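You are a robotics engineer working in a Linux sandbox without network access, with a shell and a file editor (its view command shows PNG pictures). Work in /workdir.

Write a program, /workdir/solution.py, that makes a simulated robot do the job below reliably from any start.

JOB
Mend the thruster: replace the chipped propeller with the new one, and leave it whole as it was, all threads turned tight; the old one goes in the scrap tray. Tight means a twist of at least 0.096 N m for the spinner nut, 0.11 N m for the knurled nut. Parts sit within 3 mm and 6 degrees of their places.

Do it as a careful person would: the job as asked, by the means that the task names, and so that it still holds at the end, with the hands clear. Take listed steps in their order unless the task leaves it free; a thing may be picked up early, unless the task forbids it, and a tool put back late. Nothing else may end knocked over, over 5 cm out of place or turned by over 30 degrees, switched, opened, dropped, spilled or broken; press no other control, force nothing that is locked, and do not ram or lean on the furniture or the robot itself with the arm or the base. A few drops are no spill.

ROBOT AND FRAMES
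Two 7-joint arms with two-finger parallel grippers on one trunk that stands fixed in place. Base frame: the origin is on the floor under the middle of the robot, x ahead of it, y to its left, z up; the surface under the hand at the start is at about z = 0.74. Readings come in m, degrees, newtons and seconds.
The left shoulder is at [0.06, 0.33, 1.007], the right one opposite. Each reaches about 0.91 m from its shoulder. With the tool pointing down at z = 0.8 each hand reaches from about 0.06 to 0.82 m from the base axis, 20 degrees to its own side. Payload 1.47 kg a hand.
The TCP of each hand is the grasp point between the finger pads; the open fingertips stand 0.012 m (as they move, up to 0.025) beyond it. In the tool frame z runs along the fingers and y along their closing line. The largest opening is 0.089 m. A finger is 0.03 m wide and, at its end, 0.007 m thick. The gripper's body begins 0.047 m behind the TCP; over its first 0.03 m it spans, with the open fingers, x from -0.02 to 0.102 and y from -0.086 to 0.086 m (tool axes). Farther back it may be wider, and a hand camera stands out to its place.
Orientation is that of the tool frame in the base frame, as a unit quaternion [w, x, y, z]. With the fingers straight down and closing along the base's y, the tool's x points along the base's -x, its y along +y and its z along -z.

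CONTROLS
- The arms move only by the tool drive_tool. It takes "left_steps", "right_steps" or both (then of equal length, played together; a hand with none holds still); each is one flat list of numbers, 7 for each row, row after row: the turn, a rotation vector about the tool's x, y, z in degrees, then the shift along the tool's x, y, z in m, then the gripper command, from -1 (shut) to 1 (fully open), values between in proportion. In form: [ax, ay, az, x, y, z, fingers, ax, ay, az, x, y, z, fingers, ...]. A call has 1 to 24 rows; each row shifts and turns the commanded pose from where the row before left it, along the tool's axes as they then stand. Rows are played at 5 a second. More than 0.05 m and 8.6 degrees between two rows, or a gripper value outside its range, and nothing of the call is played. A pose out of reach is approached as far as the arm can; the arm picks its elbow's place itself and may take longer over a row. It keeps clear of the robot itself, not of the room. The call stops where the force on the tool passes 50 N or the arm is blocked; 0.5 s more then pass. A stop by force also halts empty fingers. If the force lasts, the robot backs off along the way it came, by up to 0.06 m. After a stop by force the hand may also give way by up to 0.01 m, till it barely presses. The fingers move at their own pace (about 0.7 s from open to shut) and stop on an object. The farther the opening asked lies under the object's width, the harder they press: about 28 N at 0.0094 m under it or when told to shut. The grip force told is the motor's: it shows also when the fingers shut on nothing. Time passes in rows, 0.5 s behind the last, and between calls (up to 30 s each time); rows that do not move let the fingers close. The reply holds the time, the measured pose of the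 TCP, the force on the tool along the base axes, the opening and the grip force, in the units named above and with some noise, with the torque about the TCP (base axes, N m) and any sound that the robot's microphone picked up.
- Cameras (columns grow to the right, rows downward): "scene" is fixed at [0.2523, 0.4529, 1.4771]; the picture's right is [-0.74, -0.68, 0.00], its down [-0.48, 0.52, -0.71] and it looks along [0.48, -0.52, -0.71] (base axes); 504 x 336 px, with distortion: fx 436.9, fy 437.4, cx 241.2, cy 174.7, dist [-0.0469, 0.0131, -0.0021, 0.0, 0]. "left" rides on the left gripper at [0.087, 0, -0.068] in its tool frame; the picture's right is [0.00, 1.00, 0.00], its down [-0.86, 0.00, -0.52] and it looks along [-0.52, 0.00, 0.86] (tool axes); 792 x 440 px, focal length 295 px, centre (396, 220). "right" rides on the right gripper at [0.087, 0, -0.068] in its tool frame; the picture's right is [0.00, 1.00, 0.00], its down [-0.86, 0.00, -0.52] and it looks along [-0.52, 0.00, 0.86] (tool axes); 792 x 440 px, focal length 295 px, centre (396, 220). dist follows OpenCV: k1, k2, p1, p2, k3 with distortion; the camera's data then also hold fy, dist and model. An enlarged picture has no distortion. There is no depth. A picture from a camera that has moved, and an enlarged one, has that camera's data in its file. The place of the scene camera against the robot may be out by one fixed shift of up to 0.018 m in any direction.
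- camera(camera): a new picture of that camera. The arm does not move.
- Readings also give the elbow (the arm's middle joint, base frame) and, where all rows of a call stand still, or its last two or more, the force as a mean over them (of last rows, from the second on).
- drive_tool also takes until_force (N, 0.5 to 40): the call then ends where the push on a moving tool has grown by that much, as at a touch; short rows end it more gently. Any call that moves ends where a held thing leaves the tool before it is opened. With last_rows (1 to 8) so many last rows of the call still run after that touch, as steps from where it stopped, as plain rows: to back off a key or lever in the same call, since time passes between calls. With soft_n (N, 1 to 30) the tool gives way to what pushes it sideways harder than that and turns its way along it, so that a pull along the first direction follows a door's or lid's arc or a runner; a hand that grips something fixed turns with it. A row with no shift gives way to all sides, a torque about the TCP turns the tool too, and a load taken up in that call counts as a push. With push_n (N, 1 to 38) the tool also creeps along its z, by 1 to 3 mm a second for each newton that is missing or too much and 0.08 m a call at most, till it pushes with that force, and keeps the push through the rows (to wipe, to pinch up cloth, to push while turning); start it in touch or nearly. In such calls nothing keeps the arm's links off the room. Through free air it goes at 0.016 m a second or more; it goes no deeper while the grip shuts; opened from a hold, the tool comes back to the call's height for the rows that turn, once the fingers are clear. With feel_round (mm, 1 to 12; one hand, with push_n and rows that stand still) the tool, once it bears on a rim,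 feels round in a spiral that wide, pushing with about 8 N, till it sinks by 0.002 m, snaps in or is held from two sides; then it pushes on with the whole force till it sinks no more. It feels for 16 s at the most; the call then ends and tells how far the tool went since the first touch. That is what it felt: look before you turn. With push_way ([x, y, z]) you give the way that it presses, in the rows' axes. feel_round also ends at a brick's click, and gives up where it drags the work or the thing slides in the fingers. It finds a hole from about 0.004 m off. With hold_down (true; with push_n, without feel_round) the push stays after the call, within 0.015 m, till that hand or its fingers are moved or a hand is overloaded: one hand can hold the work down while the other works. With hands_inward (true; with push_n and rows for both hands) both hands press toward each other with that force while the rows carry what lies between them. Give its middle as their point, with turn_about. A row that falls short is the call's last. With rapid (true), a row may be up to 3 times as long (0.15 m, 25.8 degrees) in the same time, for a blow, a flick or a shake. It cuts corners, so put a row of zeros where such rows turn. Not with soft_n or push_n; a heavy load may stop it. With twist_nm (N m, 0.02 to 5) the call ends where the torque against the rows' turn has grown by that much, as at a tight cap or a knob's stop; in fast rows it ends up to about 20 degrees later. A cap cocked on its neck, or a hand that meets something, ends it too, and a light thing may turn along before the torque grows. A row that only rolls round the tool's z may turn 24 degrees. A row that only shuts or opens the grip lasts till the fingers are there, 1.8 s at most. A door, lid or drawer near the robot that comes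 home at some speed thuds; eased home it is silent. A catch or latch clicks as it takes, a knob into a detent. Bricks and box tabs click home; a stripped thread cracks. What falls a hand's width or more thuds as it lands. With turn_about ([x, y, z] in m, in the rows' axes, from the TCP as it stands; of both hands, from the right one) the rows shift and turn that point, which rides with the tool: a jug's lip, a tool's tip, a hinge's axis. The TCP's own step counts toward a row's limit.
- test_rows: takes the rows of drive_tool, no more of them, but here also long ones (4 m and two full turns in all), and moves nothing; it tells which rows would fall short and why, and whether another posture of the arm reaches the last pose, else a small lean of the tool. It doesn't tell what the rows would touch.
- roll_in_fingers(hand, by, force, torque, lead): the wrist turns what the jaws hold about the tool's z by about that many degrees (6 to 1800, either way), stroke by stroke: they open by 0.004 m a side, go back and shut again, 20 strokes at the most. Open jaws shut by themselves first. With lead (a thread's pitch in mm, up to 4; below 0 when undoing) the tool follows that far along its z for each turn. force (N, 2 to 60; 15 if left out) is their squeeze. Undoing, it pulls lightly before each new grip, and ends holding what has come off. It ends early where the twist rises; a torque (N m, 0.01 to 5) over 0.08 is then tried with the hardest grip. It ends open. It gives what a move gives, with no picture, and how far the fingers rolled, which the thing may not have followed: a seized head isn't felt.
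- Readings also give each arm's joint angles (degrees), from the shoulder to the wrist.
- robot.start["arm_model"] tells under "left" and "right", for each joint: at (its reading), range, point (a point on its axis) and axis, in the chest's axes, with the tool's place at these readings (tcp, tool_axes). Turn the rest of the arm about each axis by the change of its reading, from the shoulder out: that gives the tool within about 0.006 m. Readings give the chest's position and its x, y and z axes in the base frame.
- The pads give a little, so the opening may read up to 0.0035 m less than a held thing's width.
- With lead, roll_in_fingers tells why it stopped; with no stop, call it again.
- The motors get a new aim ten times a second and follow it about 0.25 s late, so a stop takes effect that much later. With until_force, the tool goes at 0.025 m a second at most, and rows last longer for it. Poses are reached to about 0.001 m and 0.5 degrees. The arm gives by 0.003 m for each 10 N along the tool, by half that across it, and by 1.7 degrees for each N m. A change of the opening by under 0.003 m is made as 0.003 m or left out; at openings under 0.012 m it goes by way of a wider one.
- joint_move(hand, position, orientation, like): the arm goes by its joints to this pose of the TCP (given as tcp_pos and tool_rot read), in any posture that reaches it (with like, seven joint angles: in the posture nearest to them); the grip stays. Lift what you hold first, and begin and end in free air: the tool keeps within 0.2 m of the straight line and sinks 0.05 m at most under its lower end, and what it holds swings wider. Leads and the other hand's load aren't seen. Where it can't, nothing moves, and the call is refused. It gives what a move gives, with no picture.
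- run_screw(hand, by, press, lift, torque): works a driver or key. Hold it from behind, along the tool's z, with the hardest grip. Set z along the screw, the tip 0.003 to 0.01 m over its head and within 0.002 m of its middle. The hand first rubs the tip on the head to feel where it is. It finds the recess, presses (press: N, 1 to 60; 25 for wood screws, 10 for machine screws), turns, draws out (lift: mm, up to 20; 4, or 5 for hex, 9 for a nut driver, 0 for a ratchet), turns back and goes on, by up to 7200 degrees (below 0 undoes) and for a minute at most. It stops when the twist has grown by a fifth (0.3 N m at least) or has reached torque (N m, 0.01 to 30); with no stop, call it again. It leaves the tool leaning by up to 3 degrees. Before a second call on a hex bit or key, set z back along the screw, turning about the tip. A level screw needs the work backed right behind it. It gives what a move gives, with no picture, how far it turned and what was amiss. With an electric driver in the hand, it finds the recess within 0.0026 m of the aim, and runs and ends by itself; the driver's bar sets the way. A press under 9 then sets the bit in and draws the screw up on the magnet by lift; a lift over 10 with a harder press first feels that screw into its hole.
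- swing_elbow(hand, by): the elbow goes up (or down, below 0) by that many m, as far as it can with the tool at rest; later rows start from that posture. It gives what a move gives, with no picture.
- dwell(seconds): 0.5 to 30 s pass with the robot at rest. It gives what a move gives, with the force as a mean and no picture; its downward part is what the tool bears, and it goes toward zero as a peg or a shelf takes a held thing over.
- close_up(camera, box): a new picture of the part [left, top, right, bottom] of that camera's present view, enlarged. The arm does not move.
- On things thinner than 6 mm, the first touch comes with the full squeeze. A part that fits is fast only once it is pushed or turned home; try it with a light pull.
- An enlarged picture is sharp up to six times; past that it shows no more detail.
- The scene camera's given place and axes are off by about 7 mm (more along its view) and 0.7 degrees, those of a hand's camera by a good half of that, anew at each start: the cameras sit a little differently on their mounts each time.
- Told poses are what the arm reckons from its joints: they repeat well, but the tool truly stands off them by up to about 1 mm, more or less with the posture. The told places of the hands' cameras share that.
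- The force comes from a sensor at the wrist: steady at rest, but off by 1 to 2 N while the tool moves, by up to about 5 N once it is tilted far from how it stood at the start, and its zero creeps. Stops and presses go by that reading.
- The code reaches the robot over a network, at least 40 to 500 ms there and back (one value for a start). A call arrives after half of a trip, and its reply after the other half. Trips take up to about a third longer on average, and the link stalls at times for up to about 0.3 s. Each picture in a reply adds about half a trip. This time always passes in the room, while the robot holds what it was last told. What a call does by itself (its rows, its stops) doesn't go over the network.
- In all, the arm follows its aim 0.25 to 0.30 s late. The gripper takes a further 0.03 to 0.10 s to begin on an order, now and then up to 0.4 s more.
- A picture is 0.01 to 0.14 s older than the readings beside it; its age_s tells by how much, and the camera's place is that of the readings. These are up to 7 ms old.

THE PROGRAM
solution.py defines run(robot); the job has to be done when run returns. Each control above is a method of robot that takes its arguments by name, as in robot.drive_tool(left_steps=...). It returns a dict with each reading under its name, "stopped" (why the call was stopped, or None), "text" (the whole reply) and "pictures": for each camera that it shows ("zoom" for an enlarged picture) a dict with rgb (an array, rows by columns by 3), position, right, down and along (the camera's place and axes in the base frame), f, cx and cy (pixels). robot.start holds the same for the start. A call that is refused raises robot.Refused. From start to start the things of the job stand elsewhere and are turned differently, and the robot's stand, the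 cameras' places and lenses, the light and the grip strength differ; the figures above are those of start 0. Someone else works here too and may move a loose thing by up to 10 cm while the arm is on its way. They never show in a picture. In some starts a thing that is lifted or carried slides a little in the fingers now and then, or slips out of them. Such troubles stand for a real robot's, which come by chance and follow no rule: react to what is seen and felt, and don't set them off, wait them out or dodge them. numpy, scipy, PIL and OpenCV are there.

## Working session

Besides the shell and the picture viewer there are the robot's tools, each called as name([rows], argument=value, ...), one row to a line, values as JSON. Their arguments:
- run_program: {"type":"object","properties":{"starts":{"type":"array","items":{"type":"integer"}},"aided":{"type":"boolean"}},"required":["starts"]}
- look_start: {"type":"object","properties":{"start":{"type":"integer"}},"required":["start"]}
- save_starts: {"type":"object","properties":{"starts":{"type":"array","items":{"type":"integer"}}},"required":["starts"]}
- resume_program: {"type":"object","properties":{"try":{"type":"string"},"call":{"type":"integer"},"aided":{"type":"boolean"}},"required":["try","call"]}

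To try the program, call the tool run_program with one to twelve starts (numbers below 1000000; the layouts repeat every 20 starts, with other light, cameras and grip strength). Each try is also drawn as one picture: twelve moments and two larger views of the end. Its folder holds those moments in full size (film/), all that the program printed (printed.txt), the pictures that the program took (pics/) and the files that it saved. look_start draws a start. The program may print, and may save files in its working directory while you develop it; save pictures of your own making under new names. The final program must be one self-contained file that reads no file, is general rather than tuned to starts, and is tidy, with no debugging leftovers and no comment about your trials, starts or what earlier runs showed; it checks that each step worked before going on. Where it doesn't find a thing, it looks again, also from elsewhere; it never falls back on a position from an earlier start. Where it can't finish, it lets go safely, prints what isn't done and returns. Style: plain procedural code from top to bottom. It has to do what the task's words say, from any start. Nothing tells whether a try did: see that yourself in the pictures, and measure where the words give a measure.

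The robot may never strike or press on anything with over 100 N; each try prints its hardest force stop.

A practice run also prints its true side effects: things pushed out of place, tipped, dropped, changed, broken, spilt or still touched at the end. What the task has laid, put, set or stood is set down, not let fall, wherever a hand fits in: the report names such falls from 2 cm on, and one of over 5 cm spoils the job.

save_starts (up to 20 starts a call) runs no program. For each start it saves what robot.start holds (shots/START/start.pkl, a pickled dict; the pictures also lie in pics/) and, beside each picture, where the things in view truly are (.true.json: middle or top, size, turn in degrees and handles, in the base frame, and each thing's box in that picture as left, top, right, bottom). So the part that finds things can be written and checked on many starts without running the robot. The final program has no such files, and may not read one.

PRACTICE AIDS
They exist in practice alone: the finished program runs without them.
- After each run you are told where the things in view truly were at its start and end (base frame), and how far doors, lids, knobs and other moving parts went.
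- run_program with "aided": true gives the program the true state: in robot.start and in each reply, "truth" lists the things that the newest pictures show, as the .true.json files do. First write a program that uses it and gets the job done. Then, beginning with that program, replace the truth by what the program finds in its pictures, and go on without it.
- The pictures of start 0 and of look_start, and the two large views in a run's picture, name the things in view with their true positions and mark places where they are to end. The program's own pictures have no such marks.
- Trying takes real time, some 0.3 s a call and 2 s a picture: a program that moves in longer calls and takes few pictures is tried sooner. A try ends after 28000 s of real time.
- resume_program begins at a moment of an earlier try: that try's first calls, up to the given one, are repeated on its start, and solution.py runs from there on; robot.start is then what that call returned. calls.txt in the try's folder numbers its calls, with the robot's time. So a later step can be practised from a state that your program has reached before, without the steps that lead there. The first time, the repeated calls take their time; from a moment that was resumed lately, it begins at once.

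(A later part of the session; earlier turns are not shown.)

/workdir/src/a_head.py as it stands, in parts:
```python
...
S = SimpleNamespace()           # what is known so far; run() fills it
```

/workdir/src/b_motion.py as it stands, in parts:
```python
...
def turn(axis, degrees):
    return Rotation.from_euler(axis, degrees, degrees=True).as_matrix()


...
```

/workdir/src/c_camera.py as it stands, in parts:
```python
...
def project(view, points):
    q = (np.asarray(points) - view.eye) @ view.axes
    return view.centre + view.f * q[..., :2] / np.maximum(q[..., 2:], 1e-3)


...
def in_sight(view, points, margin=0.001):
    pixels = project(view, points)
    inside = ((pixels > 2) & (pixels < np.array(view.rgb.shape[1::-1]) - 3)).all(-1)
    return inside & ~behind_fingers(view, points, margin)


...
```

```bash
cd /workdir/runs/008_start0 && ls . film | head -40; tail -75 log.txt | cut -c1-220; grep -n "swing\|swin" log.txt | cut -c1-250 | head -20
```

```text
.:
calls.txt
film
film.png
log.txt
pics
printed.txt
solution.py
views.pkl

film:
00_0s.png
01_37s.png
02_64s.png
03_100s.png
04_144s.png
05_201s.png
06_248s.png
07_348s.png
08_482s.png
09_629s.png
10_701s.png
11_791s.png
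    662.0 drive r n4 [396.3 -99.9 889.7] yaw -29.5 lean 0.1 roll 0.4 F [-0.1, 0.1, -0.5] Mz -0.01 w 0.02 27.8 q [  18   -6   16  137    3   48 -118] 
    663.9 drive r n5 [535.1  31.5 889.2] yaw -7.3 lean -0.1 roll 0.5 F [-0.1, 0.0, -0.6] Mz -0.01 w 0.02 27.8 q [  22   29   18   92  -10   60 -129] 
    668.0 drive r n14 [535.2  30.7 857.3] yaw -7.9 lean 0.2 roll 0.1 F [-0.5, -0.6, 0.0] Mz -0.01 w 0.02 27.9 q [  22   32   18   94  -11   56 -128] stopped in row 12 (right hand): the force on the tool changed by as muc
    668.9 drive r n1 [535.3  30.8 857.5] yaw -7.9 lean 0.2 roll 0.1 F [-0.4, -0.5, -0.1] Mz -0.01 w 0.02 28.1 q [  22   32   18   94  -11   56 -128] 
    674.4 drive r n24 [534.9  30.7 857.6] yaw -166.9 lean -0.1 roll 0.5 F [0.1, -0.2, -0.5] Mz -0.01 w 0.02 28.3 q [ 46  31 -10  94   6  56  21] 
    678.3 drive r n16 [535.   30.5 857.6] yaw 82.1 lean 0.2 roll -0.0 F [0.1, 0.0, -0.3] Mz -0.02 w 0.02 27.7 q [ 60  34 -28  93  18  58 124] 
    679.4 drive r n1 [535.   30.6 857.7] yaw 82.1 lean 0.2 roll -0.1 F [-0.1, 0.3, -0.1] Mz -0.02 w 0.0308 0.1 q [ 60  34 -28  93  18  58 124] 
    682.6 drive r n13 [534.7  31.  857.5] yaw -7.5 lean -0.2 roll -0.6 F [0.2, 0.3, 0.1] Mz -0.01 w 0.0308 0.0 q [  22   32   19   93  -12   57 -127] 
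    683.7 drive r n1 [535.5  29.7 857.4] yaw -7.7 lean -0.2 roll -0.6 F [-0.6, -1.7, 0.2] Mz -0.01 w 0.02 27.3 q [  22   32   19   93  -12   57 -127] 
    687.0 drive r n13 [535.4  29.9 856.6] yaw 82.0 lean 0.3 roll -0.0 F [-0.3, -3.3, 1.1] Mz 0.0 w 0.02 27.8 q [ 61  34 -29  93  18  58 124] 
    688.1 drive r n1 [534.7  30.5 856.6] yaw 82.3 lean 0.3 roll -0.0 F [-0.1, 0.0, -0.2] Mz -0.01 w 0.0308 0.1 q [ 61  34 -29  93  18  58 124] 
    691.4 drive r n13 [535.1  30.9 856.2] yaw -7.5 lean -0.3 roll -0.4 F [0.1, 0.2, -0.3] Mz -0.01 w 0.0308 0.0 q [  21   32   20   94  -13   57 -127] 
    692.5 drive r n1 [535.1  30.  856.6] yaw -7.6 lean -0.2 roll -0.6 F [-0.8, -1.9, 0.4] Mz -0.01 w 0.02 28.0 q [  21   32   20   93  -13   57 -127] 
    695.8 drive r n13 [535.3  29.4 855.7] yaw 82.0 lean 0.2 roll 0.1 F [-1.4, -3.7, 2.7] Mz 0.0 w 0.02 27.8 q [ 61  34 -30  93  19  58 123] 
    697.3 drive r n1 [535.2  29.4 855.6] yaw 81.8 lean 0.2 roll 0.1 F [-0.2, 0.0, 0.1] Mz -0.01 w 0.0308 0.0 q [ 61  34 -30  93  19  58 124] 
    700.6 drive r n13 [535.6  30.4 855.4] yaw -7.6 lean -0.1 roll 0.0 F [0.0, 0.1, -0.2] Mz -0.01 w 0.0308 0.1 q [  21   32   20   94  -12   56 -128] 
    701.7 drive r n1 [535.5  29.9 855.1] yaw -7.7 lean -0.0 roll -0.2 F [-1.0, -1.9, 0.1] Mz -0.02 w 0.02 27.6 q [  21   32   19   94  -12   56 -127] 
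    705.1 drive r n13 [535.4  29.7 854.1] yaw 81.9 lean 0.4 roll -0.3 F [1.2, -1.8, 1.2] Mz 0.0 w 0.02 28.5 q [ 61  34 -29  93  19  58 124] 
    706.2 drive r n1 [535.3  30.5 854.2] yaw 82.5 lean 0.5 roll -0.2 F [0.0, 0.0, 0.0] Mz -0.02 w 0.0308 0.2 q [ 61  34 -29  93  18  58 124] 
    709.5 drive r n13 [535.2  31.  854. ] yaw -7.5 lean -0.2 roll -0.2 F [0.0, 0.2, -0.1] Mz -0.02 w 0.0308 0.1 q [  23   32   18   94  -12   56 -128] 
    710.8 drive r n1 [535.3  29.7 853.5] yaw -7.8 lean -0.3 roll -0.4 F [-1.2, -2.2, 0.2] Mz -0.02 w 0.02 28.1 q [  23   32   18   94  -12   56 -128] 
    714.4 drive r n13 [535.4  29.7 852.8] yaw 81.8 lean 0.3 roll -0.2 F [-0.1, -2.3, 1.9] Mz -0.02 w 0.02 28.0 q [ 60  34 -28  94  18  57 124] 
    715.5 drive r n1 [534.9  30.3 852.6] yaw 82.5 lean 0.3 roll -0.3 F [-0.2, 0.2, -0.1] Mz -0.02 w 0.0308 0.1 q [ 60  34 -28  94  18  57 124] 
    718.9 drive r n13 [534.9  30.4 852.1] yaw -7.7 lean -0.1 roll -0.4 F [-0.4, 0.4, 0.1] Mz -0.02 w 0.0308 0.0 q [  22   32   19   94  -13   56 -127] 
    720.0 drive r n1 [534.9  29.9 852.6] yaw -7.8 lean -0.1 roll -0.4 F [-2.3, -2.2, 1.0] Mz -0.03 w 0.02 27.8 q [  22   32   19   94  -13   56 -127] 
    723.5 drive r n13 [535.3  29.1 851.8] yaw 81.7 lean 0.5 roll -0.0 F [-1.7, -3.7, 2.7] Mz 0.0 w 0.02 27.7 q [ 61  35 -30  93  19  58 124] 
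    725.0 drive r n1 [535.3  29.1 851.8] yaw 81.5 lean 0.5 roll -0.0 F [-0.2, 0.0, -0.1] Mz -0.01 w 0.0308 0.0 q [ 61  35 -30  93  19  58 124] 
    728.3 drive r n13 [535.2  30.7 851.5] yaw -7.6 lean -0.1 roll -0.4 F [-0.1, 0.4, 0.4] Mz -0.02 w 0.0308 0.0 q [  21   33   20   94  -13   56 -127] 
    729.4 drive r n1 [535.1  30.  850.9] yaw -7.7 lean -0.2 roll -0.6 F [-0.8, -2.4, 0.5] Mz -0.01 w 0.02 27.6 q [  21   33   20   94  -13   56 -127] 
    732.7 drive r n13 [535.4  29.4 850.2] yaw 81.8 lean 0.5 roll 0.1 F [-0.6, -3.0, 0.8] Mz -0.02 w 0.02 28.0 q [ 61  35 -29  93  19  58 124] 
    733.8 drive r n1 [535.3  30.4 849.5] yaw 82.3 lean 0.1 roll -0.2 F [-0.1, 0.4, 0.2] Mz -0.01 w 0.0308 0.1 q [ 61  34 -29  94  19  57 123] 
    737.1 drive r n13 [535.5  30.8 849.8] yaw -7.6 lean -0.2 roll -0.6 F [0.1, 0.4, -0.4] Mz -0.02 w 0.0308 0.0 q [  22   33   19   94  -13   56 -127] 
    738.4 drive r n1 [535.2  29.9 849.5] yaw -7.8 lean -0.2 roll -0.7 F [-1.0, -2.0, 0.6] Mz -0.01 w 0.02 28.4 q [  22   33   18   94  -13   56 -127] 
    741.7 drive r n13 [535.4  29.6 848.7] yaw 82.0 lean 0.3 roll 0.2 F [-1.0, -3.4, 0.7] Mz 0.0 w 0.02 27.9 q [ 60  34 -28  93  18  57 124] 
    742.8 drive r n1 [535.6  30.9 848.8] yaw 82.0 lean 0.3 roll 0.2 F [-0.2, 0.1, -0.2] Mz 0.0 w 0.0308 0.0 q [ 60  35 -28  93  18  57 124] 
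    746.8 drive r n13 [534.9  30.5 848.5] yaw -7.8 lean -0.3 roll -0.4 F [-0.1, 0.1, -0.2] Mz -0.01 w 0.0308 0.1 q [  21   33   20   94  -13   56 -126] 
    747.9 drive r n1 [534.9  29.7 847.7] yaw -7.8 lean -0.4 roll -0.5 F [1.5, -1.4, -0.1] Mz -0.03 w 0.02 27.9 q [  21   33   20   94  -14   56 -126] 
    751.4 drive r n13 [535.4  30.9 847. ] yaw 89.5 lean 0.1 roll -0.1 F [2.8, 1.4, -0.2] Mz -0.08 w 0.0196 28.3 q [ 60  34 -28  94  18  56 116] stopped in row 13 (right hand): the torque grew by the amount asked; the com
    752.5 drive r n1 [535.2  29.5 847.2] yaw 90.0 lean 0.1 roll -0.1 F [-0.1, 0.3, -0.1] Mz -0.02 w 0.0304 0.0 q [ 60  34 -28  94  18  56 116] 
    758.1 drive r n24 [534.8  29.8 846.9] yaw -110.4 lean 0.0 roll 0.2 F [-0.1, 0.4, -0.2] Mz -0.01 w 0.0304 0.1 q [ 36  31   1  95  -1  54 -32] 
    759.6 drive r n4 [535.9  29.8 847.5] yaw -82.5 lean -0.2 roll -0.1 F [-0.2, 0.1, -0.2] Mz -0.01 w 0.0304 0.0 q [ 32  32   6  94  -4  55 -58] 
    760.7 drive r n1 [535.4  29.9 847.2] yaw -82.6 lean -0.3 roll -0.2 F [-1.0, -0.3, -0.1] Mz -0.02 w 0.02 27.6 q [ 32  32   6  94  -4  55 -58] 
    761.6 drive r n1 [535.1  29.6 847.2] yaw -85.2 lean -0.2 roll -0.0 F [-0.5, -0.1, 0.0] Mz 0.08 w 0.02 28.1 q [ 32  31   6  94  -4  55 -55] 
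    762.5 drive r n1 [535.1  29.7 847.1] yaw -88.4 lean -0.2 roll -0.0 F [0.1, 0.4, -0.5] Mz 0.06 w 0.02 28.2 q [ 33  31   5  94  -4  55 -52] 
    763.3 drive r n1 [535.2  29.7 847.1] yaw -91.2 lean -0.2 roll 0.0 F [0.3, 0.4, -0.1] Mz 0.05 w 0.0196 27.9 q [ 33  31   5  94  -3  55 -50] 
    764.2 drive r n1 [535.2  29.5 847.1] yaw -94.3 lean -0.2 roll -0.2 F [-0.5, -0.1, -0.2] Mz 0.01 w 0.0196 28.0 q [ 33  31   4  94  -3  55 -47] 
    765.1 drive r n1 [535.2  29.5 847.1] yaw -97.4 lean -0.2 roll -0.2 F [-0.1, 0.0, -0.3] Mz 0.02 w 0.0191 28.1 q [ 34  31   4  94  -3  55 -44] 
    766.0 drive r n1 [535.2  29.8 847.1] yaw -100.6 lean -0.2 roll 0.0 F [0.3, 0.4, -0.3] Mz -0.02 w 0.0191 27.6 q [ 34  31   4  94  -2  55 -41] 
    766.9 drive r n1 [535.2  29.6 847.1] yaw -103.3 lean -0.2 roll 0.0 F [0.0, -0.1, -0.3] Mz 0.09 w 0.0191 28.2 q [ 35  31   3  94  -2  55 -38] 
    767.8 drive r n1 [535.2  29.6 847.1] yaw -106.3 lean -0.1 roll -0.1 F [-0.3, 0.3, -0.5] Mz 0.07 w 0.0191 27.9 q [ 35  31   3  94  -2  55 -36] 
    768.7 drive r n1 [535.2  29.5 847. ] yaw -109.1 lean -0.1 roll -0.1 F [-0.2, 0.2, -0.2] Mz 0.12 w 0.0191 27.9 q [ 35  31   2  94  -1  55 -33] 
    769.6 drive r n1 [535.2  29.6 847. ] yaw -112.3 lean -0.1 roll -0.1 F [0.3, -0.2, -0.3] Mz 0.11 w 0.0187 27.9 q [ 36  31   2  94  -1  55 -30] 
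    770.5 drive r n1 [535.3  29.6 847. ] yaw -115.1 lean -0.1 roll -0.1 F [0.2, -0.2, -0.2] Mz 0.14 w 0.0187 27.7 q [ 36  31   1  94  -1  55 -27] 
    771.4 drive r n1 [535.3  29.6 847. ] yaw -118.2 lean -0.2 roll 0.0 F [-0.3, 0.4, -0.3] Mz 0.15 w 0.0187 28.2 q [ 37  31   1  94   0  55 -24] 
    772.2 drive r n1 [535.3  29.6 847. ] yaw -121.1 lean -0.1 roll -0.1 F [0.0, -0.1, -0.1] Mz 0.21 w 0.0187 27.9 q [ 37  31   0  94   0  55 -22] 
    773.1 drive r n1 [535.4  29.7 847. ] yaw -123.9 lean -0.1 roll -0.1 F [0.1, 0.1, -0.1] Mz 0.27 w 0.0191 28.5 q [ 37  31   0  94   0  55 -19] 
    774.0 drive r n1 [535.4  29.7 847. ] yaw -127.1 lean -0.1 roll -0.1 F [0.5, -0.1, -0.2] Mz 0.25 w 0.0191 27.9 q [ 38  31  -1  94   1  55 -16] 
    774.9 drive r n1 [535.4  29.7 847. ] yaw -129.8 lean -0.1 roll -0.0 F [0.2, 0.0, -0.3] Mz 0.25 w 0.0196 27.5 q [ 38  31  -1  94   1  55 -14] 
    775.8 drive r n1 [535.5  29.7 847. ] yaw -133.2 lean -0.1 roll -0.0 F [0.0, 0.1, -0.3] Mz 0.2 w 0.0196 27.8 q [ 39  31  -2  94   1  55 -10] 
    776.7 drive r n1 [535.5  29.7 847. ] yaw -135.8 lean -0.1 roll -0.0 F [0.1, 0.0, -0.3] Mz 0.2 w 0.02 28.3 q [39 31 -2 94  2 55 -8] 
    777.6 drive r n1 [535.5  29.7 847. ] yaw -139.1 lean -0.1 roll -0.0 F [-0.1, -0.1, -0.1] Mz 0.18 w 0.02 27.8 q [39 31 -3 94  2 55 -5] 
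    778.5 drive r n1 [535.5  29.7 847. ] yaw -142.1 lean -0.1 roll -0.0 F [0.1, 0.0, -0.2] Mz 0.14 w 0.02 28.4 q [40 31 -3 94  2 55 -2] 
    779.4 drive r n1 [535.6  29.6 847. ] yaw -145.3 lean -0.1 roll -0.0 F [0.0, -0.2, -0.3] Mz 0.1 w 0.02 28.1 q [40 31 -4 94  2 55  1] 
    780.3 drive r n1 [535.6  29.6 847. ] yaw -148.3 lean -0.1 roll -0.1 F [-0.2, 0.1, -0.3] Mz 0.05 w 0.02 28.4 q [41 31 -4 94  3 55  4] 
    781.2 drive r n1 [535.6  29.6 847. ] yaw -151.4 lean -0.1 roll -0.1 F [-0.1, 0.1, -0.3] Mz 0.06 w 0.0196 27.9 q [41 31 -5 94  3 55  6] 
    782.0 drive r n1 [535.6  29.6 846.9] yaw -154.3 lean -0.1 roll -0.0 F [0.0, -0.2, -0.2] Mz 0.02 w 0.0196 27.6 q [41 31 -5 94  3 55  9] 
    783.0 drive r n1 [535.5  29.6 846.9] yaw -157.4 lean 0.0 roll 0.0 F [1.1, -1.6, -0.1] Mz 0.02 w 0.0191 27.7 q [42 31 -6 94  4 54 12] 
    783.8 drive r n1 [535.5  29.5 846.9] yaw -160.4 lean 0.0 roll 0.0 F [0.2, -0.7, -0.3] Mz -0.02 w 0.0191 27.8 q [42 31 -6 94  4 54 15] 
    784.7 drive r n1 [535.4  29.5 846.9] yaw -163.2 lean -0.0 roll 0.1 F [1.4, -1.4, -0.2] Mz 0.06 w 0.0191 28.2 q [43 31 -7 94  4 54 18] 
    785.6 drive r n1 [535.4  29.5 846.9] yaw -166.1 lean -0.0 roll 0.1 F [1.0, -1.2, -0.5] Mz 0.2 w 0.0187 28.0 q [43 31 -7 94  4 54 20] 
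    786.5 drive r n1 [535.4  29.5 846.9] yaw -168.7 lean -0.0 roll 0.1 F [0.3, -0.8, -0.1] Mz 0.27 w 0.0191 28.0 q [44 31 -8 94  5 55 23] 
    787.4 drive r n1 [535.3  29.4 846.9] yaw -171.9 lean -0.0 roll 0.1 F [-0.2, -0.2, -0.1] Mz 0.25 w 0.0191 28.1 q [44 32 -8 94  5 55 26] 
    788.5 drive r n1 [535.4  29.4 846.9] yaw -172.4 lean -0.0 roll 0.1 F [-0.2, 0.1, -0.1] Mz -0.01 w 0.0312 0.1 q [44 32 -8 94  5 55 26] 
    789.6 drive r n2 [535.3  30.1 889.9] yaw -172.4 lean -0.0 roll 0.1 F [-0.1, 0.0, -0.8] Mz -0.01 w 0.0312 0.1 q [44 28 -8 92  4 60 27] 
   pic 60 run
6:     12.6 swing l n0 [534.4  32.7 980.8] yaw 13.0 lean 0.1 roll 0.0 F [0.0, 0.1, 0.0] Mz -0.01 w 0.0889 0.1 q [  58   19  -31   93   10   71 -142] left hand out of reach, approached as far as the arm can: row 1
9:     17.2 swing l n0 [536.1 -15.5 900.2] yaw 12.6 lean -0.0 roll 0.0 F [-0.1, 0.0, 0.0] Mz -0.01 w 0.0889 0.0 q [  42   26   -8   93    4   61 -134] left hand out of reach, approached as far as the arm can: row 1
15:     26.2 swing l n0 [536.9  31.3 909.9] yaw 103.1 lean -0.0 roll 0.2 F [-0.2, 0.1, 0.0] Mz -0.01 w 0.0889 0.0 q [ 48  22 -19 100   8  60 -50] left hand out of reach, approached as far as the arm can: row 1
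19:     33.4 swing l n0 [534.9  57.7 900.7] yaw -172.7 lean 0.1 roll 0.0 F [-0.1, 0.0, 0.1] Mz 0.0 w 0.0889 0.1 q [ 58  21 -32 104  13  58  28] left hand out of reach, approached as far as the arm can: row 1
22:     38.2 swing l n0 [535.4   2.9 899.6] yaw -172.0 lean 0.1 roll 0.0 F [-0.2, 0.1, -0.1] Mz -0.01 w 0.0889 0.1 q [ 46  24 -13  97   6  60  38] left hand out of reach, approached as far as the arm can: row 1
26:     45.4 swing l n0 [535.3  29.4 910.4] yaw -82.1 lean 0.0 roll 0.0 F [-0.2, -0.2, -0.2] Mz -0.01 w 0.0889 0.0 q [ 56  23 -27 100  12  60 122] left hand out of reach, approached as far as the arm can: row 1
29:     49.7 swing l n0 [534.1  29.4 979.3] yaw -82.1 lean 0.0 roll 0.0 F [-0.3, -0.1, 0.0] Mz 0.0 w 0.0889 0.0 q [ 56  19 -28  93   9  70 124] left hand out of reach, approached as far as the arm can: row 1
42:     77.8 swing r n0 [533.5  33.1 909.7] yaw -97.3 lean 0.1 roll -0.1 F [-0.1, 0.0, 0.1] Mz 0.0 w 0.0889 0.0 q [ 56  29 -24  90  13  64 -53] right hand out of reach, approached as far as the arm can: row 1
46:     85.2 swing r n0 [535.3  56.2 899.9] yaw 176.8 lean 0.0 roll 0.1 F [0.0, 0.1, 0.1] Mz -0.01 w 0.0889 0.0 q [ 64  35 -33  85  20  66  31] right hand out of reach, approached as far as the arm can: row 1
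49:     89.3 swing r n0 [535.3   2.7 900.4] yaw 177.3 lean 0.0 roll 0.0 F [0.2, 0.1, 0.4] Mz -0.01 w 0.0889 0.1 q [ 52  26 -20  96  10  60  31] right hand out of reach, approached as far as the arm can: row 1
53:     94.7 swing r n0 [535.9  29.2 910.1] yaw 87.2 lean -0.0 roll -0.2 F [-0.1, -0.1, 0.1] Mz -0.01 w 0.0889 0.0 q [ 53  28 -20  90  10  63 123] right hand out of reach, approached as far as the arm can: row 1
56:     98.5 swing r n0 [535.8  29.3 979.9] yaw 87.2 lean -0.0 roll -0.2 F [0.0, 0.3, 0.2] Mz -0.01 w 0.0889 0.2 q [ 53  26 -20  82   9  74 124] right hand out of reach, approached as far as the arm can: row 1
111:    219.0 swing r n0 [395.    9.7 890.1] yaw -19.7 lean -0.2 roll -0.1 F [0.2, 0.2, 0.1] Mz -0.01 w 0.0889 0.0 q [  10    8   37  122   -7   51 -110] right hand out of reach, approached as far as the arm can: row 1
189:    360.1 swing r n0 [536.7  28.3 889.1] yaw -90.0 lean -0.2 roll 0.0 F [0.0, 0.2, 0.1] Mz 0.0 w 0.0796 0.1 q [ 11  32  32  91 -19  62 -41] right hand out of reach, approached as far as the arm can: row 1
204:    386.6 swing r n0 [396.4 149.1 890. ] yaw -19.9 lean -0.1 roll 0.4 F [0.2, 0.1, 0.1] Mz -0.01 w 0.0889 0.0 q [ 32  28  28  95 -15  60 -96] right hand out of reach, approached as far as the arm can: row 1
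223:    410.3 swing r n0 [395.8 149.1 889.8] yaw -19.9 lean 0.1 roll 0.1 F [-0.1, 0.3, 0.2] Mz -0.01 w 0.0889 0.1 q [  50   26    6   95   -3   59 -103] right hand out of reach, approached as far as the arm can: row 1
235:    429.2 swing r n0 [534.4  29.2 889.6] yaw 82.1 lean 0.1 roll 0.1 F [-0.1, 0.1, 0.0] Mz -0.01 w 0.0308 0.1 q [ 64  32 -34  91  20  62 123] right hand out of reach, approached as far as the arm can: row 1
311:    566.3 swing r n0 [535.5  30.4 889.5] yaw -19.8 lean -0.0 roll -0.2 F [-0.1, 0.1, 0.1] Mz -0.01 w 0.0884 0.0 q [  24   29   16   91   -9   61 -117] right hand out of reach, approached as far as the arm can: row 1
327:    586.1 swing r n0 [536.   29.3 890. ] yaw -20.1 lean -0.0 roll -0.1 F [-0.3, 0.0, 0.1] Mz -0.01 w 0.0884 0.0 q [  24   29   17   92  -10   61 -117] right hand out of reach, approached as far as the arm can: row 1
332:    591.7 swing r n0 [535.8  30.  889.8] yaw -20.0 lean -0.1 roll 0.2 F [-0.1, -0.2, 0.1] Mz -0.01 w 0.0884 0.2 q [  23   29   17   92  -10   60 -117] right hand out of reach, approached as far as the arm can: row 1
```

View /workdir/runs/008_start0/film.png

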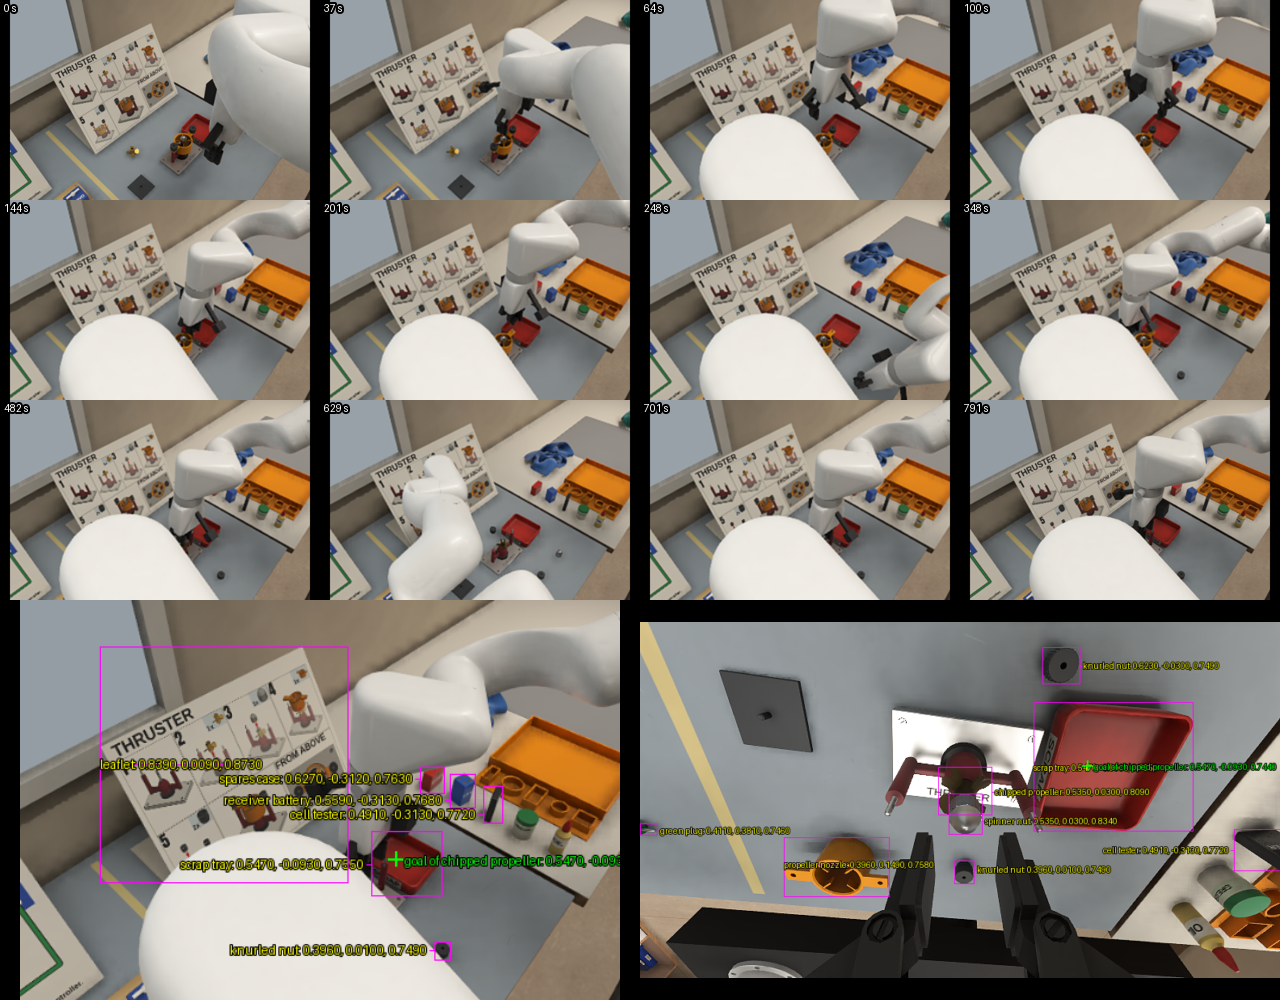

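```bash
cd /workdir && cat dev/logs.py && cat > dev/views.py <<'EOF'
import pickle, cv2, numpy as np, sys
from types import SimpleNamespace
def load(run):
    out=[]
    with open(run+'/views.pkl','rb') as f:
        while True:
            try: d=pickle.load(f)
            except EOFError: break
            d['rgb']=cv2.imdecode(d['rgb'],cv2.IMREAD_COLOR).astype(np.float32)
            out.append(SimpleNamespace(**d))
    return out
def sheet(ims,cols,out,sc=1.0,labels=None):
    ims=[cv2.resize(np.clip(i,0,255).astype(np.uint8),None,fx=sc,fy=sc,interpolation=cv2.INTER_AREA if sc<1 else cv2.INTER_CUBIC) for i in ims]
    h=max(i.shape[0] for i in ims); w=max(i.shape[1] for i in ims)
    rows=-(-len(ims)//cols); S=np.zeros((rows*h,cols*w,3),np.uint8)
    for k,i in enumerate(ims):
        i=np.ascontiguousarray(i)
        if labels: cv2.putText(i,str(labels[k]),(3,14),0,0.45,(0,255,0),1)
        S[k//cols*h:k//cols*h+i.shape[0],k%cols*w:k%cols*w+i.shape[1]]=i
    cv2.imwrite(out,S[...,::-1])
EOF
python3 - <<'EOF'
import sys; sys.path.insert(0,'dev')
from views import *
V=load('runs/008_start0')
for v in V: print(v.n,v.tag,v.caller,v.hand,end=' | ')
def crop(v): return v.rgb[:,176:616]
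sel=[v for v in V if 'knurled' in v.tag][:9]+[v for v in V if 'spinner' in v.tag]
sheet([crop(v) for v in sel],6,'/tmp/a.png',0.6,[f'{v.n} {v.tag}' for v in sel])
sel=[v for v in V if 'nozzle' in v.tag]
sheet([v.rgb for v in sel],3,'/tmp/b.png',0.66,[f'{v.n} {v.tag}' for v in sel])
sel=[v for v in V if 'thruster' in v.tag or 'new' in v.tag]
sheet([crop(v) for v in sel],5,'/tmp/c.png',0.72,[f'{v.n} {v.tag}' for v in sel])
EOF
```

```text
import pickle,cv2,glob,numpy as np
def load(path):
    L=pickle.load(open(path,'rb'))
    for e in L: e['cam']['rgb']=cv2.imdecode(e['cam']['rgb'],1)
    return L
def sheet(ims,cols,out,sc=1.0):
    ims=[cv2.resize(np.ascontiguousarray(i),None,fx=sc,fy=sc,interpolation=cv2.INTER_AREA) for i in ims]
    ims=[np.dstack([i]*3) if i.ndim==2 else i for i in ims]
    h=max(i.shape[0] for i in ims);w=max(i.shape[1] for i in ims)
    M=np.zeros((h*((len(ims)+cols-1)//cols),w*cols,3),np.uint8)
    for k,i in enumerate(ims): M[k//cols*h:k//cols*h+i.shape[0],k%cols*w:k%cols*w+i.shape[1]]=i
    cv2.imwrite(out,M[:,:,::-1])
0  run right | 1  calibrate left | 2  calibrate left | 3  calibrate left | 4  calibrate left | 5  calibrate left | 6  calibrate left | 7  calibrate left | 8  calibrate left | 9  calibrate right | 10  calibrate right | 11  calibrate right | 12  calibrate right | 13  calibrate right | 14  calibrate right | 15  calibrate right | 16  calibrate right | 17 over run right | 18 held knurled park right | 19 held knurled park right | 20 held knurled park right | 21 open knurled park right | 22 table knurled photos right | 23 table knurled photos right | 24 table knurled photos right | 25 table knurled photos right | 26 table knurled photos right | 27 held knurled park right | 28 held knurled park right | 29 held knurled park right | 30 open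 knurled park right | 31 held nozzle park right | 32 held nozzle park right | 33 held nozzle park right | 34 open nozzle park right | 35 table nozzle photos right | 36 table nozzle photos right | 37 table nozzle photos right | 38 table nozzle photos right | 39 table nozzle photos right | 40 held spinner park right | 41 held spinner park right | 42 held spinner park right | 43 open spinner park right | 44 table spinner photos right | 45 table spinner photos right | 46 table spinner photos right | 47 table spinner photos right | 48 table spinner photos right | 49 thruster photos right | 50 thruster photos right | 51 thruster photos right | 52 thruster photos right | 53 thruster photos right | 54 over run right | 55 table new run left | 56 table new run left | 57 table new run left | 58 table new run left | 59 table new run left | 60 table new run right | 
```

View /tmp/a.png

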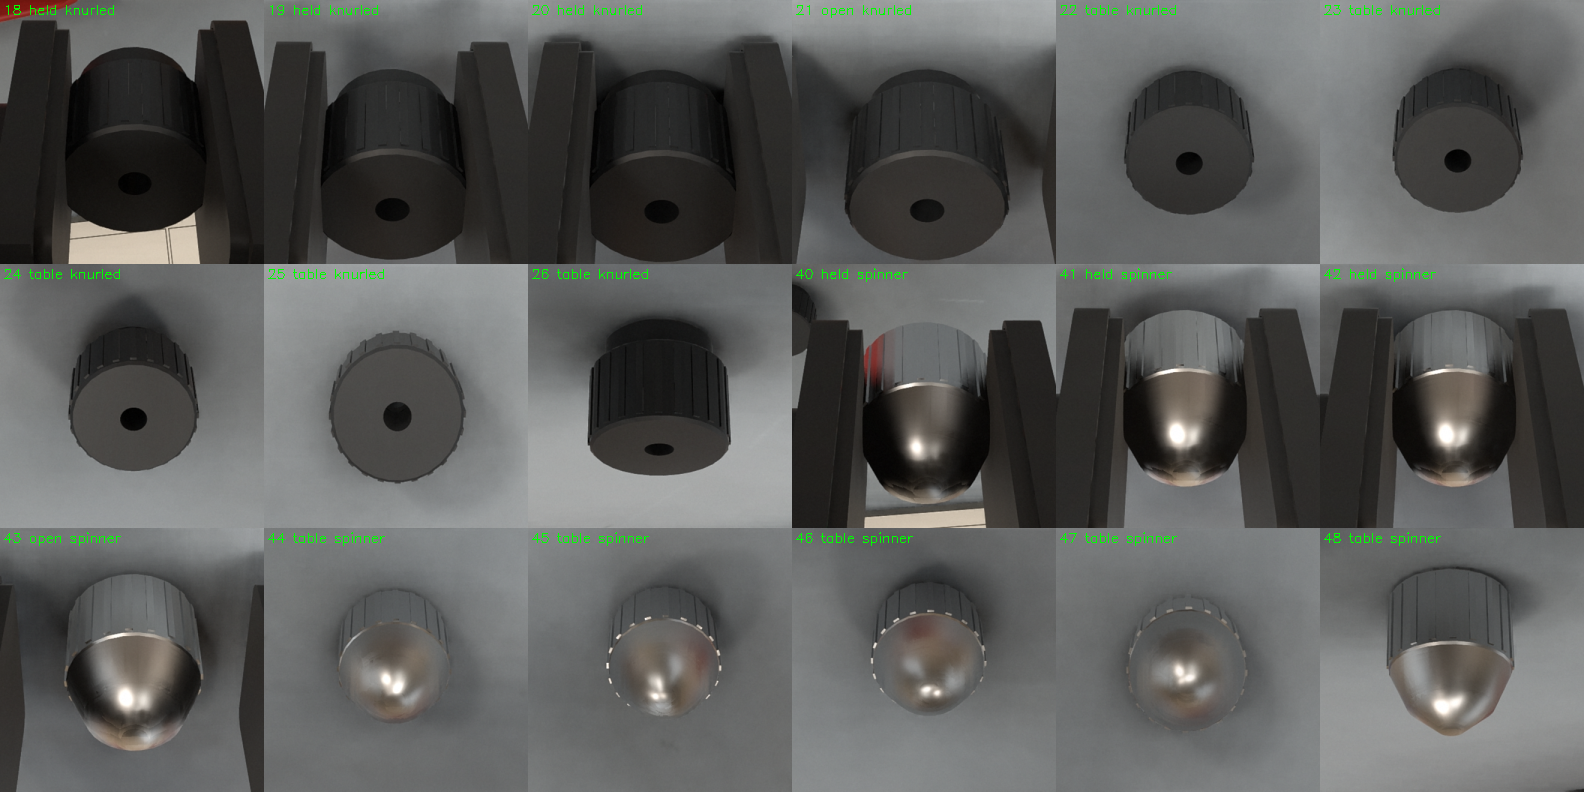

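View /tmp/b.png

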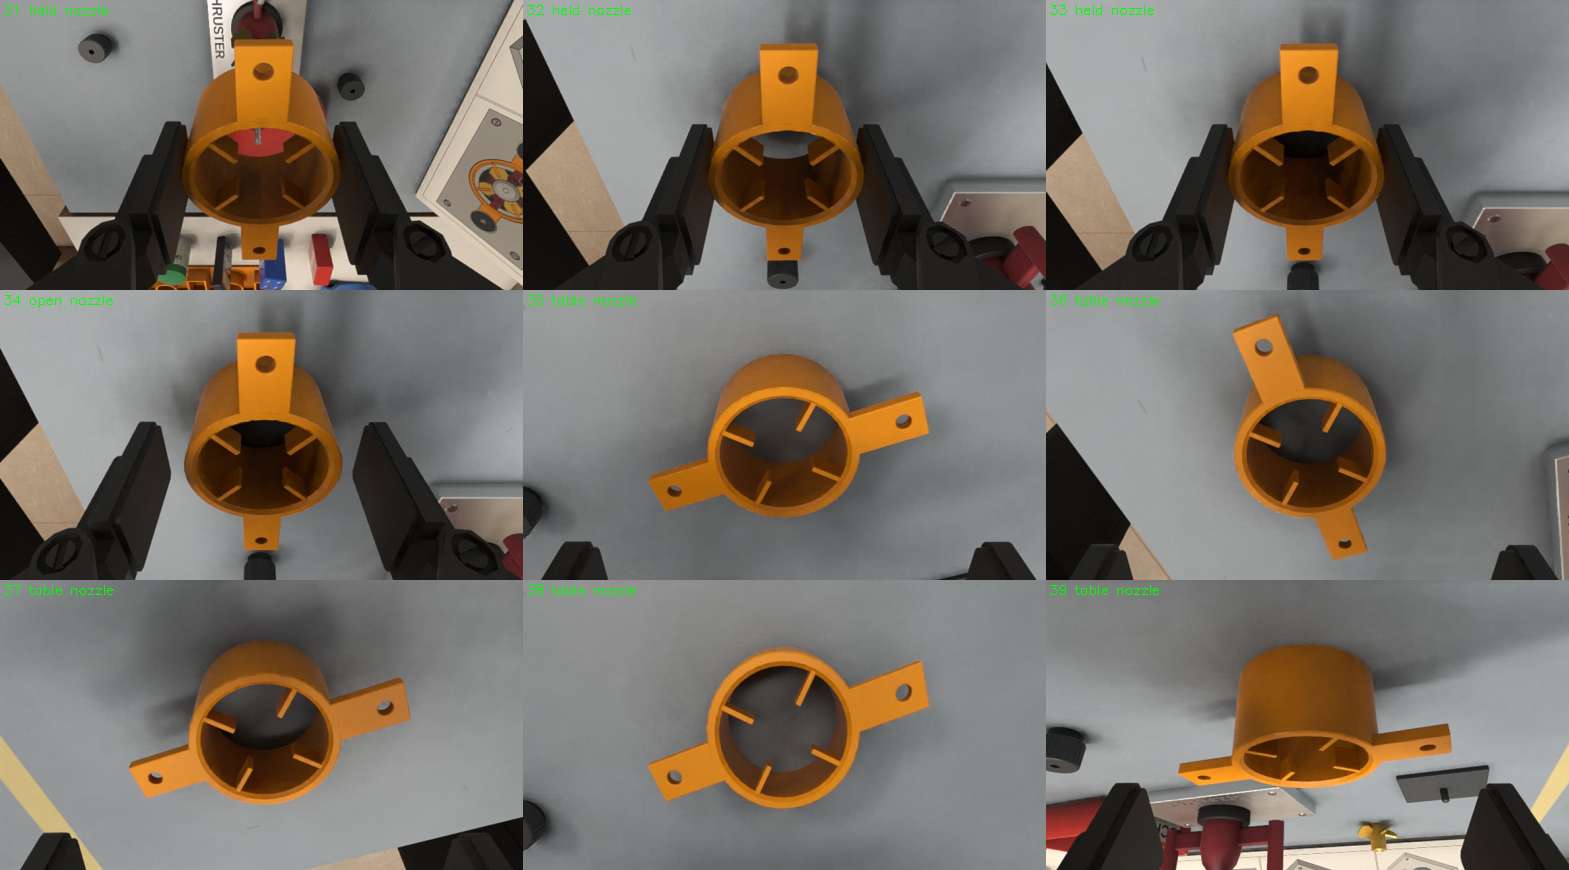

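View /tmp/c.png

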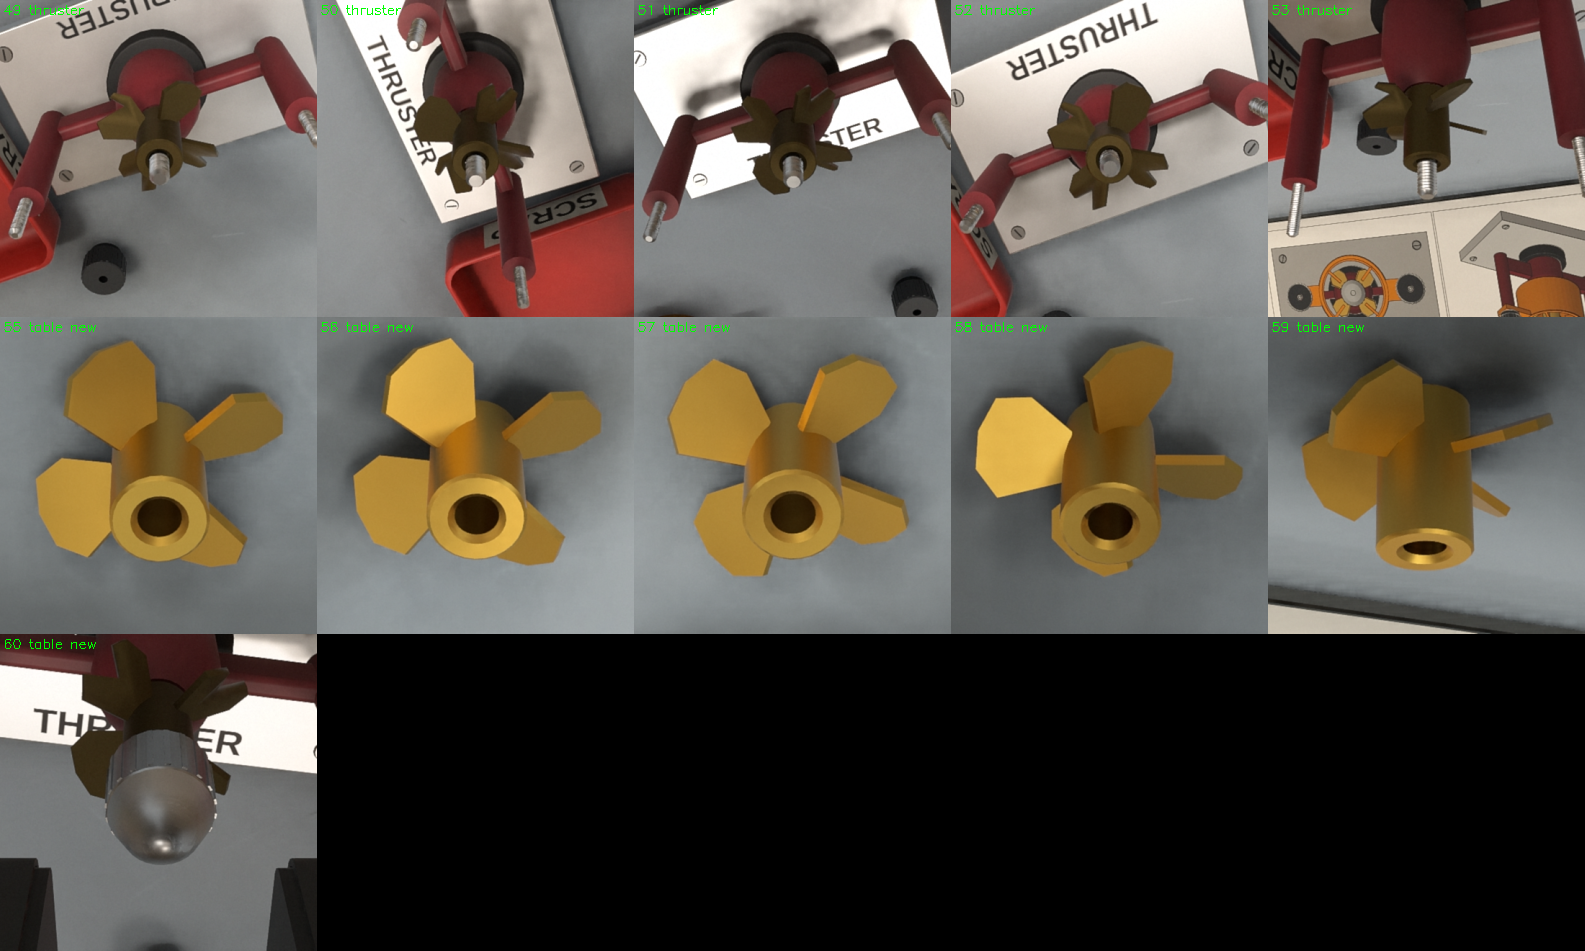

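```bash
cd /workdir
cat > src/e_parts.py <<'EOF'


# ---------------------------------------------------------------- the parts' shapes

def part_shape(profile, rings, lines=(), bore=0.0, period=None):
    """A turned part, from measures in mm. profile: (radius, height) up its side; rings: the
    round edges (radius, height, offset); lines: the straight ones, repeated every period."""
    points, tangents = [], []
    for radius, height, offset in rings:
        angle = np.linspace(0, 2 * np.pi, int(np.clip(4 * radius, 16, 64)), endpoint=False)
        cos, sin = np.cos(angle), np.sin(angle)
        points.extend(np.c_[radius * cos, offset + radius * sin, height + 0 * angle])
        tangents.extend(np.c_[-sin, cos, 0 * angle])
    for line in lines:
        for angle in range(0, 360, period):
            corners = np.array(line) @ turn("z", angle).T
            for a, b in zip(corners, corners[1:]):
                length = np.linalg.norm(b - a)
                count = int(np.ceil(length / 2.5))
                points.extend(a + (b - a) * (k + 0.5) / count for k in range(count))
                tangents.extend([(b - a) / length] * count)
    profile = np.array(profile) / 1000
    return SimpleNamespace(profile=profile, points=np.array(points) / 1000, tangents=np.array(tangents),
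                           bore=bore / 1000, period=period, radius=profile[:, 0].max(),
                           height=profile[-1, 1], reach=np.linalg.norm(np.array(points)[:, :2], axis=1).max() / 1000)


def outline(shape, pose, view):
    """Points on the edges that the camera sees of a part, and the edges' normals in the picture."""
    middle, axes = pose
    centre = np.array([0, 0, shape.height / 2])
    eye = (view.eye - middle) @ axes + centre
    height = np.arange(0.00075, shape.height, 0.0015)
    radius, above = (np.interp(z, *shape.profile.T[::-1]) for z in (height, height + 1e-5))
    slope = (above - radius) / 1e-5
    cos = (radius + slope * (eye[2] - height)) / np.hypot(*eye[:2])
    points, tangents, rim = [shape.points], [shape.tangents], np.abs(cos) < 0.98
    for side in (-1, 1):
        angle = np.arctan2(eye[1], eye[0]) + side * np.arccos(cos[rim])
        out = np.c_[np.cos(angle), np.sin(angle)]
        points.append(np.c_[out * radius[rim, None], height[rim]])
        tangents.append(np.c_[out * slope[rim, None], np.ones(rim.sum())])
    points, tangents = np.concatenate(points), np.concatenate(tangents)
    ray = (eye - points) / np.linalg.norm(eye - points, axis=1, keepdims=True)
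    path = points + ray * np.arange(0.0005, 0.07, 0.001)[:, None, None]
    off_axis = np.hypot(path[..., 0], path[..., 1])
    solid = np.interp(path[..., 2], *shape.profile.T[::-1], left=0, right=0) - 0.0002
    hidden = ((off_axis < solid) & (off_axis > shape.bore + 0.0002)).any(0)
    points, tangents = (points[~hidden] - centre) @ axes.T + middle, tangents[~hidden] @ axes.T
    along = project(view, points + 1e-4 * tangents) - project(view, points)
    normals = along[:, 1] - 1j * along[:, 0]
    seen = in_sight(view, points)
    return points[seen], (normals / np.maximum(np.abs(normals), 1e-12))[seen]


def gradients(view, blur):
    """The picture's relative contrast across and down, as one complex number for each colour."""
    shade = cv2.GaussianBlur(np.log(view.rgb + 10), (0, 0), blur)
    return (cv2.Sobel(shade, -1, 1, 0) + 1j * cv2.Sobel(shade, -1, 0, 1)) * (blur / 8)


def pixels_per_metre(view, point):
    return view.f / ((point - view.eye) @ view.axes[:, 2])


def edge_misses(view, slopes, points, normals, within):
    """How far from each point, along its normal, the picture has an edge, and how clear that is."""
    scale = pixels_per_metre(view, points.mean(0))
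    run = np.linspace(-within, within, 41)
    spots = (project(view, points) @ [1, 1j])[:, None] + normals[:, None] * run * scale
    x, y = spots.real.astype(np.float32), spots.imag.astype(np.float32)
    real, imaginary = (cv2.remap(part, x, y, cv2.INTER_CUBIC) for part in slopes)
    turned = (real + 1j * imaginary) * normals.conj()[:, None, None]
    across, along = (turned.real ** 2).sum(-1), (turned.imag ** 2).sum(-1)
    clear = np.maximum(across - 3 * along, 0) / (across + 0.015 ** 2)
    clear[:, 1:-1] *= (across[:, 1:-1] > across[:, :-2]) & (across[:, 1:-1] >= across[:, 2:])
    clear[:, [0, -1]] = 0
    best = (clear * across ** 0.15 * np.exp(-(run / within) ** 2)).argmax(1)
    return run[best], clear[np.arange(len(best)), best]


def fit_pose(shape, pose, views, frame, play):
    """Move a part's pose till its edges lie on those in the pictures. play: how far it may
    shift (m) along the frame's axes and turn (degrees) about them.
    Returns the pose and the share of its edges that is there."""
    slopes = []
    for view in views:
        slope = gradients(view, max(1.0, 0.00018 * pixels_per_metre(view, pose[0])))
        slopes.append((slope.real.copy(), slope.imag.copy()))
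    play = np.array([*play[:3], *np.radians(play[3:])])
    (middle, axes), moved = pose, np.zeros(6)
    for within in (0.003, 0.003, 0.002, 0.002, 0.0013, 0.0013, 0.0009, 0.0009, 0.0006, 0.0006):
        rows, misses, clear = [], [], []
        for view, slope in zip(views, slopes):
            points, normals = outline(shape, (middle, axes), view)
            if len(points) < 15:
                return pose, 0.0
            miss, weight = edge_misses(view, slope, points, normals, within)
            q = (points - view.eye) @ view.axes
            push = np.c_[normals.real, normals.imag, -(normals.real * q[:, 0] + normals.imag * q[:, 1]) / q[:, 2]]
            push = push @ view.axes.T
            rows.extend(np.c_[push @ frame, np.cross(points - middle, push) @ frame] * play)
            misses.extend(miss)
            clear.extend(weight)
        rows, misses, clear, step = np.array(rows), np.array(misses), np.array(clear), np.zeros(6)
        for _ in range(4):
            weight = clear / ((within / 3) ** 2 + (misses - rows @ step) ** 2) / 2
            step = np.linalg.solve(rows.T * weight @ rows + np.eye(6), rows.T * weight @ misses - moved)
        moved += step
        middle = middle + frame @ (step * play)[:3]
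        axes = Rotation.from_rotvec(frame @ (step * play)[3:]).as_matrix() @ axes
    return (middle, axes), np.mean(clear * np.exp(-(misses / 0.0005) ** 2))
EOF
cat > dev/lib.py <<'EOF'
import sys,glob; sys.path.insert(0,'/workdir/dev')
from views import *
for f in sorted(glob.glob('/workdir/src/*.py')): exec(compile(open(f).read(),f,'exec'))
S.table=0.74
np.set_printoptions(suppress=True,precision=2,linewidth=200)
def overlay(shape,pose,v,sc=1,half=None):
    im=cv2.resize(np.clip(v.rgb*1.0,0,255).astype(np.uint8),None,fx=sc,fy=sc,interpolation=cv2.INTER_CUBIC)
    P,N=outline(shape,pose,v)
    for p in project(v,P): cv2.circle(im,tuple(int(round(x)) for x in ((p+0.5)*sc-0.5)*16),16,(0,255,255),-1,cv2.LINE_AA,4)
    if half:
        c=project(v,pose[0])*sc; r=half*pixels_per_metre(v,pose[0])*sc
        M=np.array([[1,0,r-c[0]],[0,1,r-c[1]]])*(200/r)
        im=cv2.warpAffine(im,M,(400,400),flags=cv2.INTER_LINEAR)
    return im
def tr(v,word,near=None):
    T=[t for t in v.truth if word in t['name'] and 'centre' in t]
    if near is not None: T.sort(key=lambda t:np.linalg.norm(np.array(t['centre'])-near))
    return T[0] if T else None
EOF
cat > /tmp/m1.py <<'EOF'
exec(open('/workdir/dev/lib.py').read())
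V=load('runs/008_start0')
SH=dict(
knurled=(part_shape([(9,0),(9,4.5),(10.8,4.5),(10.8,18.5),(10.4,19)],[(9,0,0),(10.8,4.5,0),(10.7,18.6,0),(2.2,19,0)]),range(22,27),0.016),
spinner=(part_shape([(9.7,0),(9.7,12.5),(9.2,13),(7,19),(3,23),(0,24)],[(9.7,0,0),(9.5,12.5,0)]),range(44,49),0.016),
nozzle=(part_shape([(29,0),(29,37)],[(29,0,0),(29,37,0),(25.5,37,0),(3.2,37,46),(3.2,37,-46)],[[(-9,28,37),(-9,56,37),(9,56,37),(9,28,37)]],25.5,180),range(35,40),0.06),
new=(part_shape([(7.3,0),(7.3,25.4),(6.7,26)],[(7.3,0,0),(7.3,25.4,0),(4.5,26,0),(3.3,24.8,0)],bore=4.5),range(55,60),0.025))
ims=[]
for k,(sh,idx,half) in SH.items():
    vs=[V[i] for i in idx]; t=tr(vs[0],k,vs[0].point); c=np.array(t['centre']); c[2]=0.74+sh.height/2
    pose,q=fit_pose(sh,(c,np.eye(3)),vs,np.eye(3),[.01,.01,1e-5,.01,.01,10]); print(k,t,(pose[0]-c)*1000,q)
    ims+=[overlay(sh,pose,v,2,half) for v in vs]
sheet(ims,5,'/tmp/a.png',0.9)
EOF
time python3 /tmp/m1.py
```

```text
knurled {'name': 'knurled nut', 'centre': [0.396, 0.01, 0.749], 'size': [0.022, 0.022, 0.019], 'yaw': -169.0, 'tilt': 0, 'foot_top_z': [0.74, 0.759]} [ 0.61 -0.99  0.  ] 0.6770048681058425
spinner {'name': 'spinner nut', 'centre': [0.396, -0.101, 0.752], 'size': [0.02, 0.02, 0.024], 'yaw': -165.0, 'tilt': 0, 'foot_top_z': [0.74, 0.764]} [0.47 0.15 0.  ] 0.5762427263313691
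nozzle {'name': 'propeller nozzle', 'centre': [0.396, 0.149, 0.758], 'size': [0.108, 0.058, 0.037], 'yaw': -90.0, 'tilt': 0, 'foot_top_z': [0.74, 0.777]} [ 0.15 -0.56 -0.  ] 0.5104730568015626
new {'name': 'new propeller', 'centre': [0.664, 0.131, 0.753], 'size': [0.037, 0.037, 0.026], 'yaw': -85.0, 'tilt': 0, 'foot_top_z': [0.74, 0.766]} [0.25 0.03 0.01] 0.6342303156781749
real	0m2.314s
user	0m1.726s
sys	0m0.468s
```

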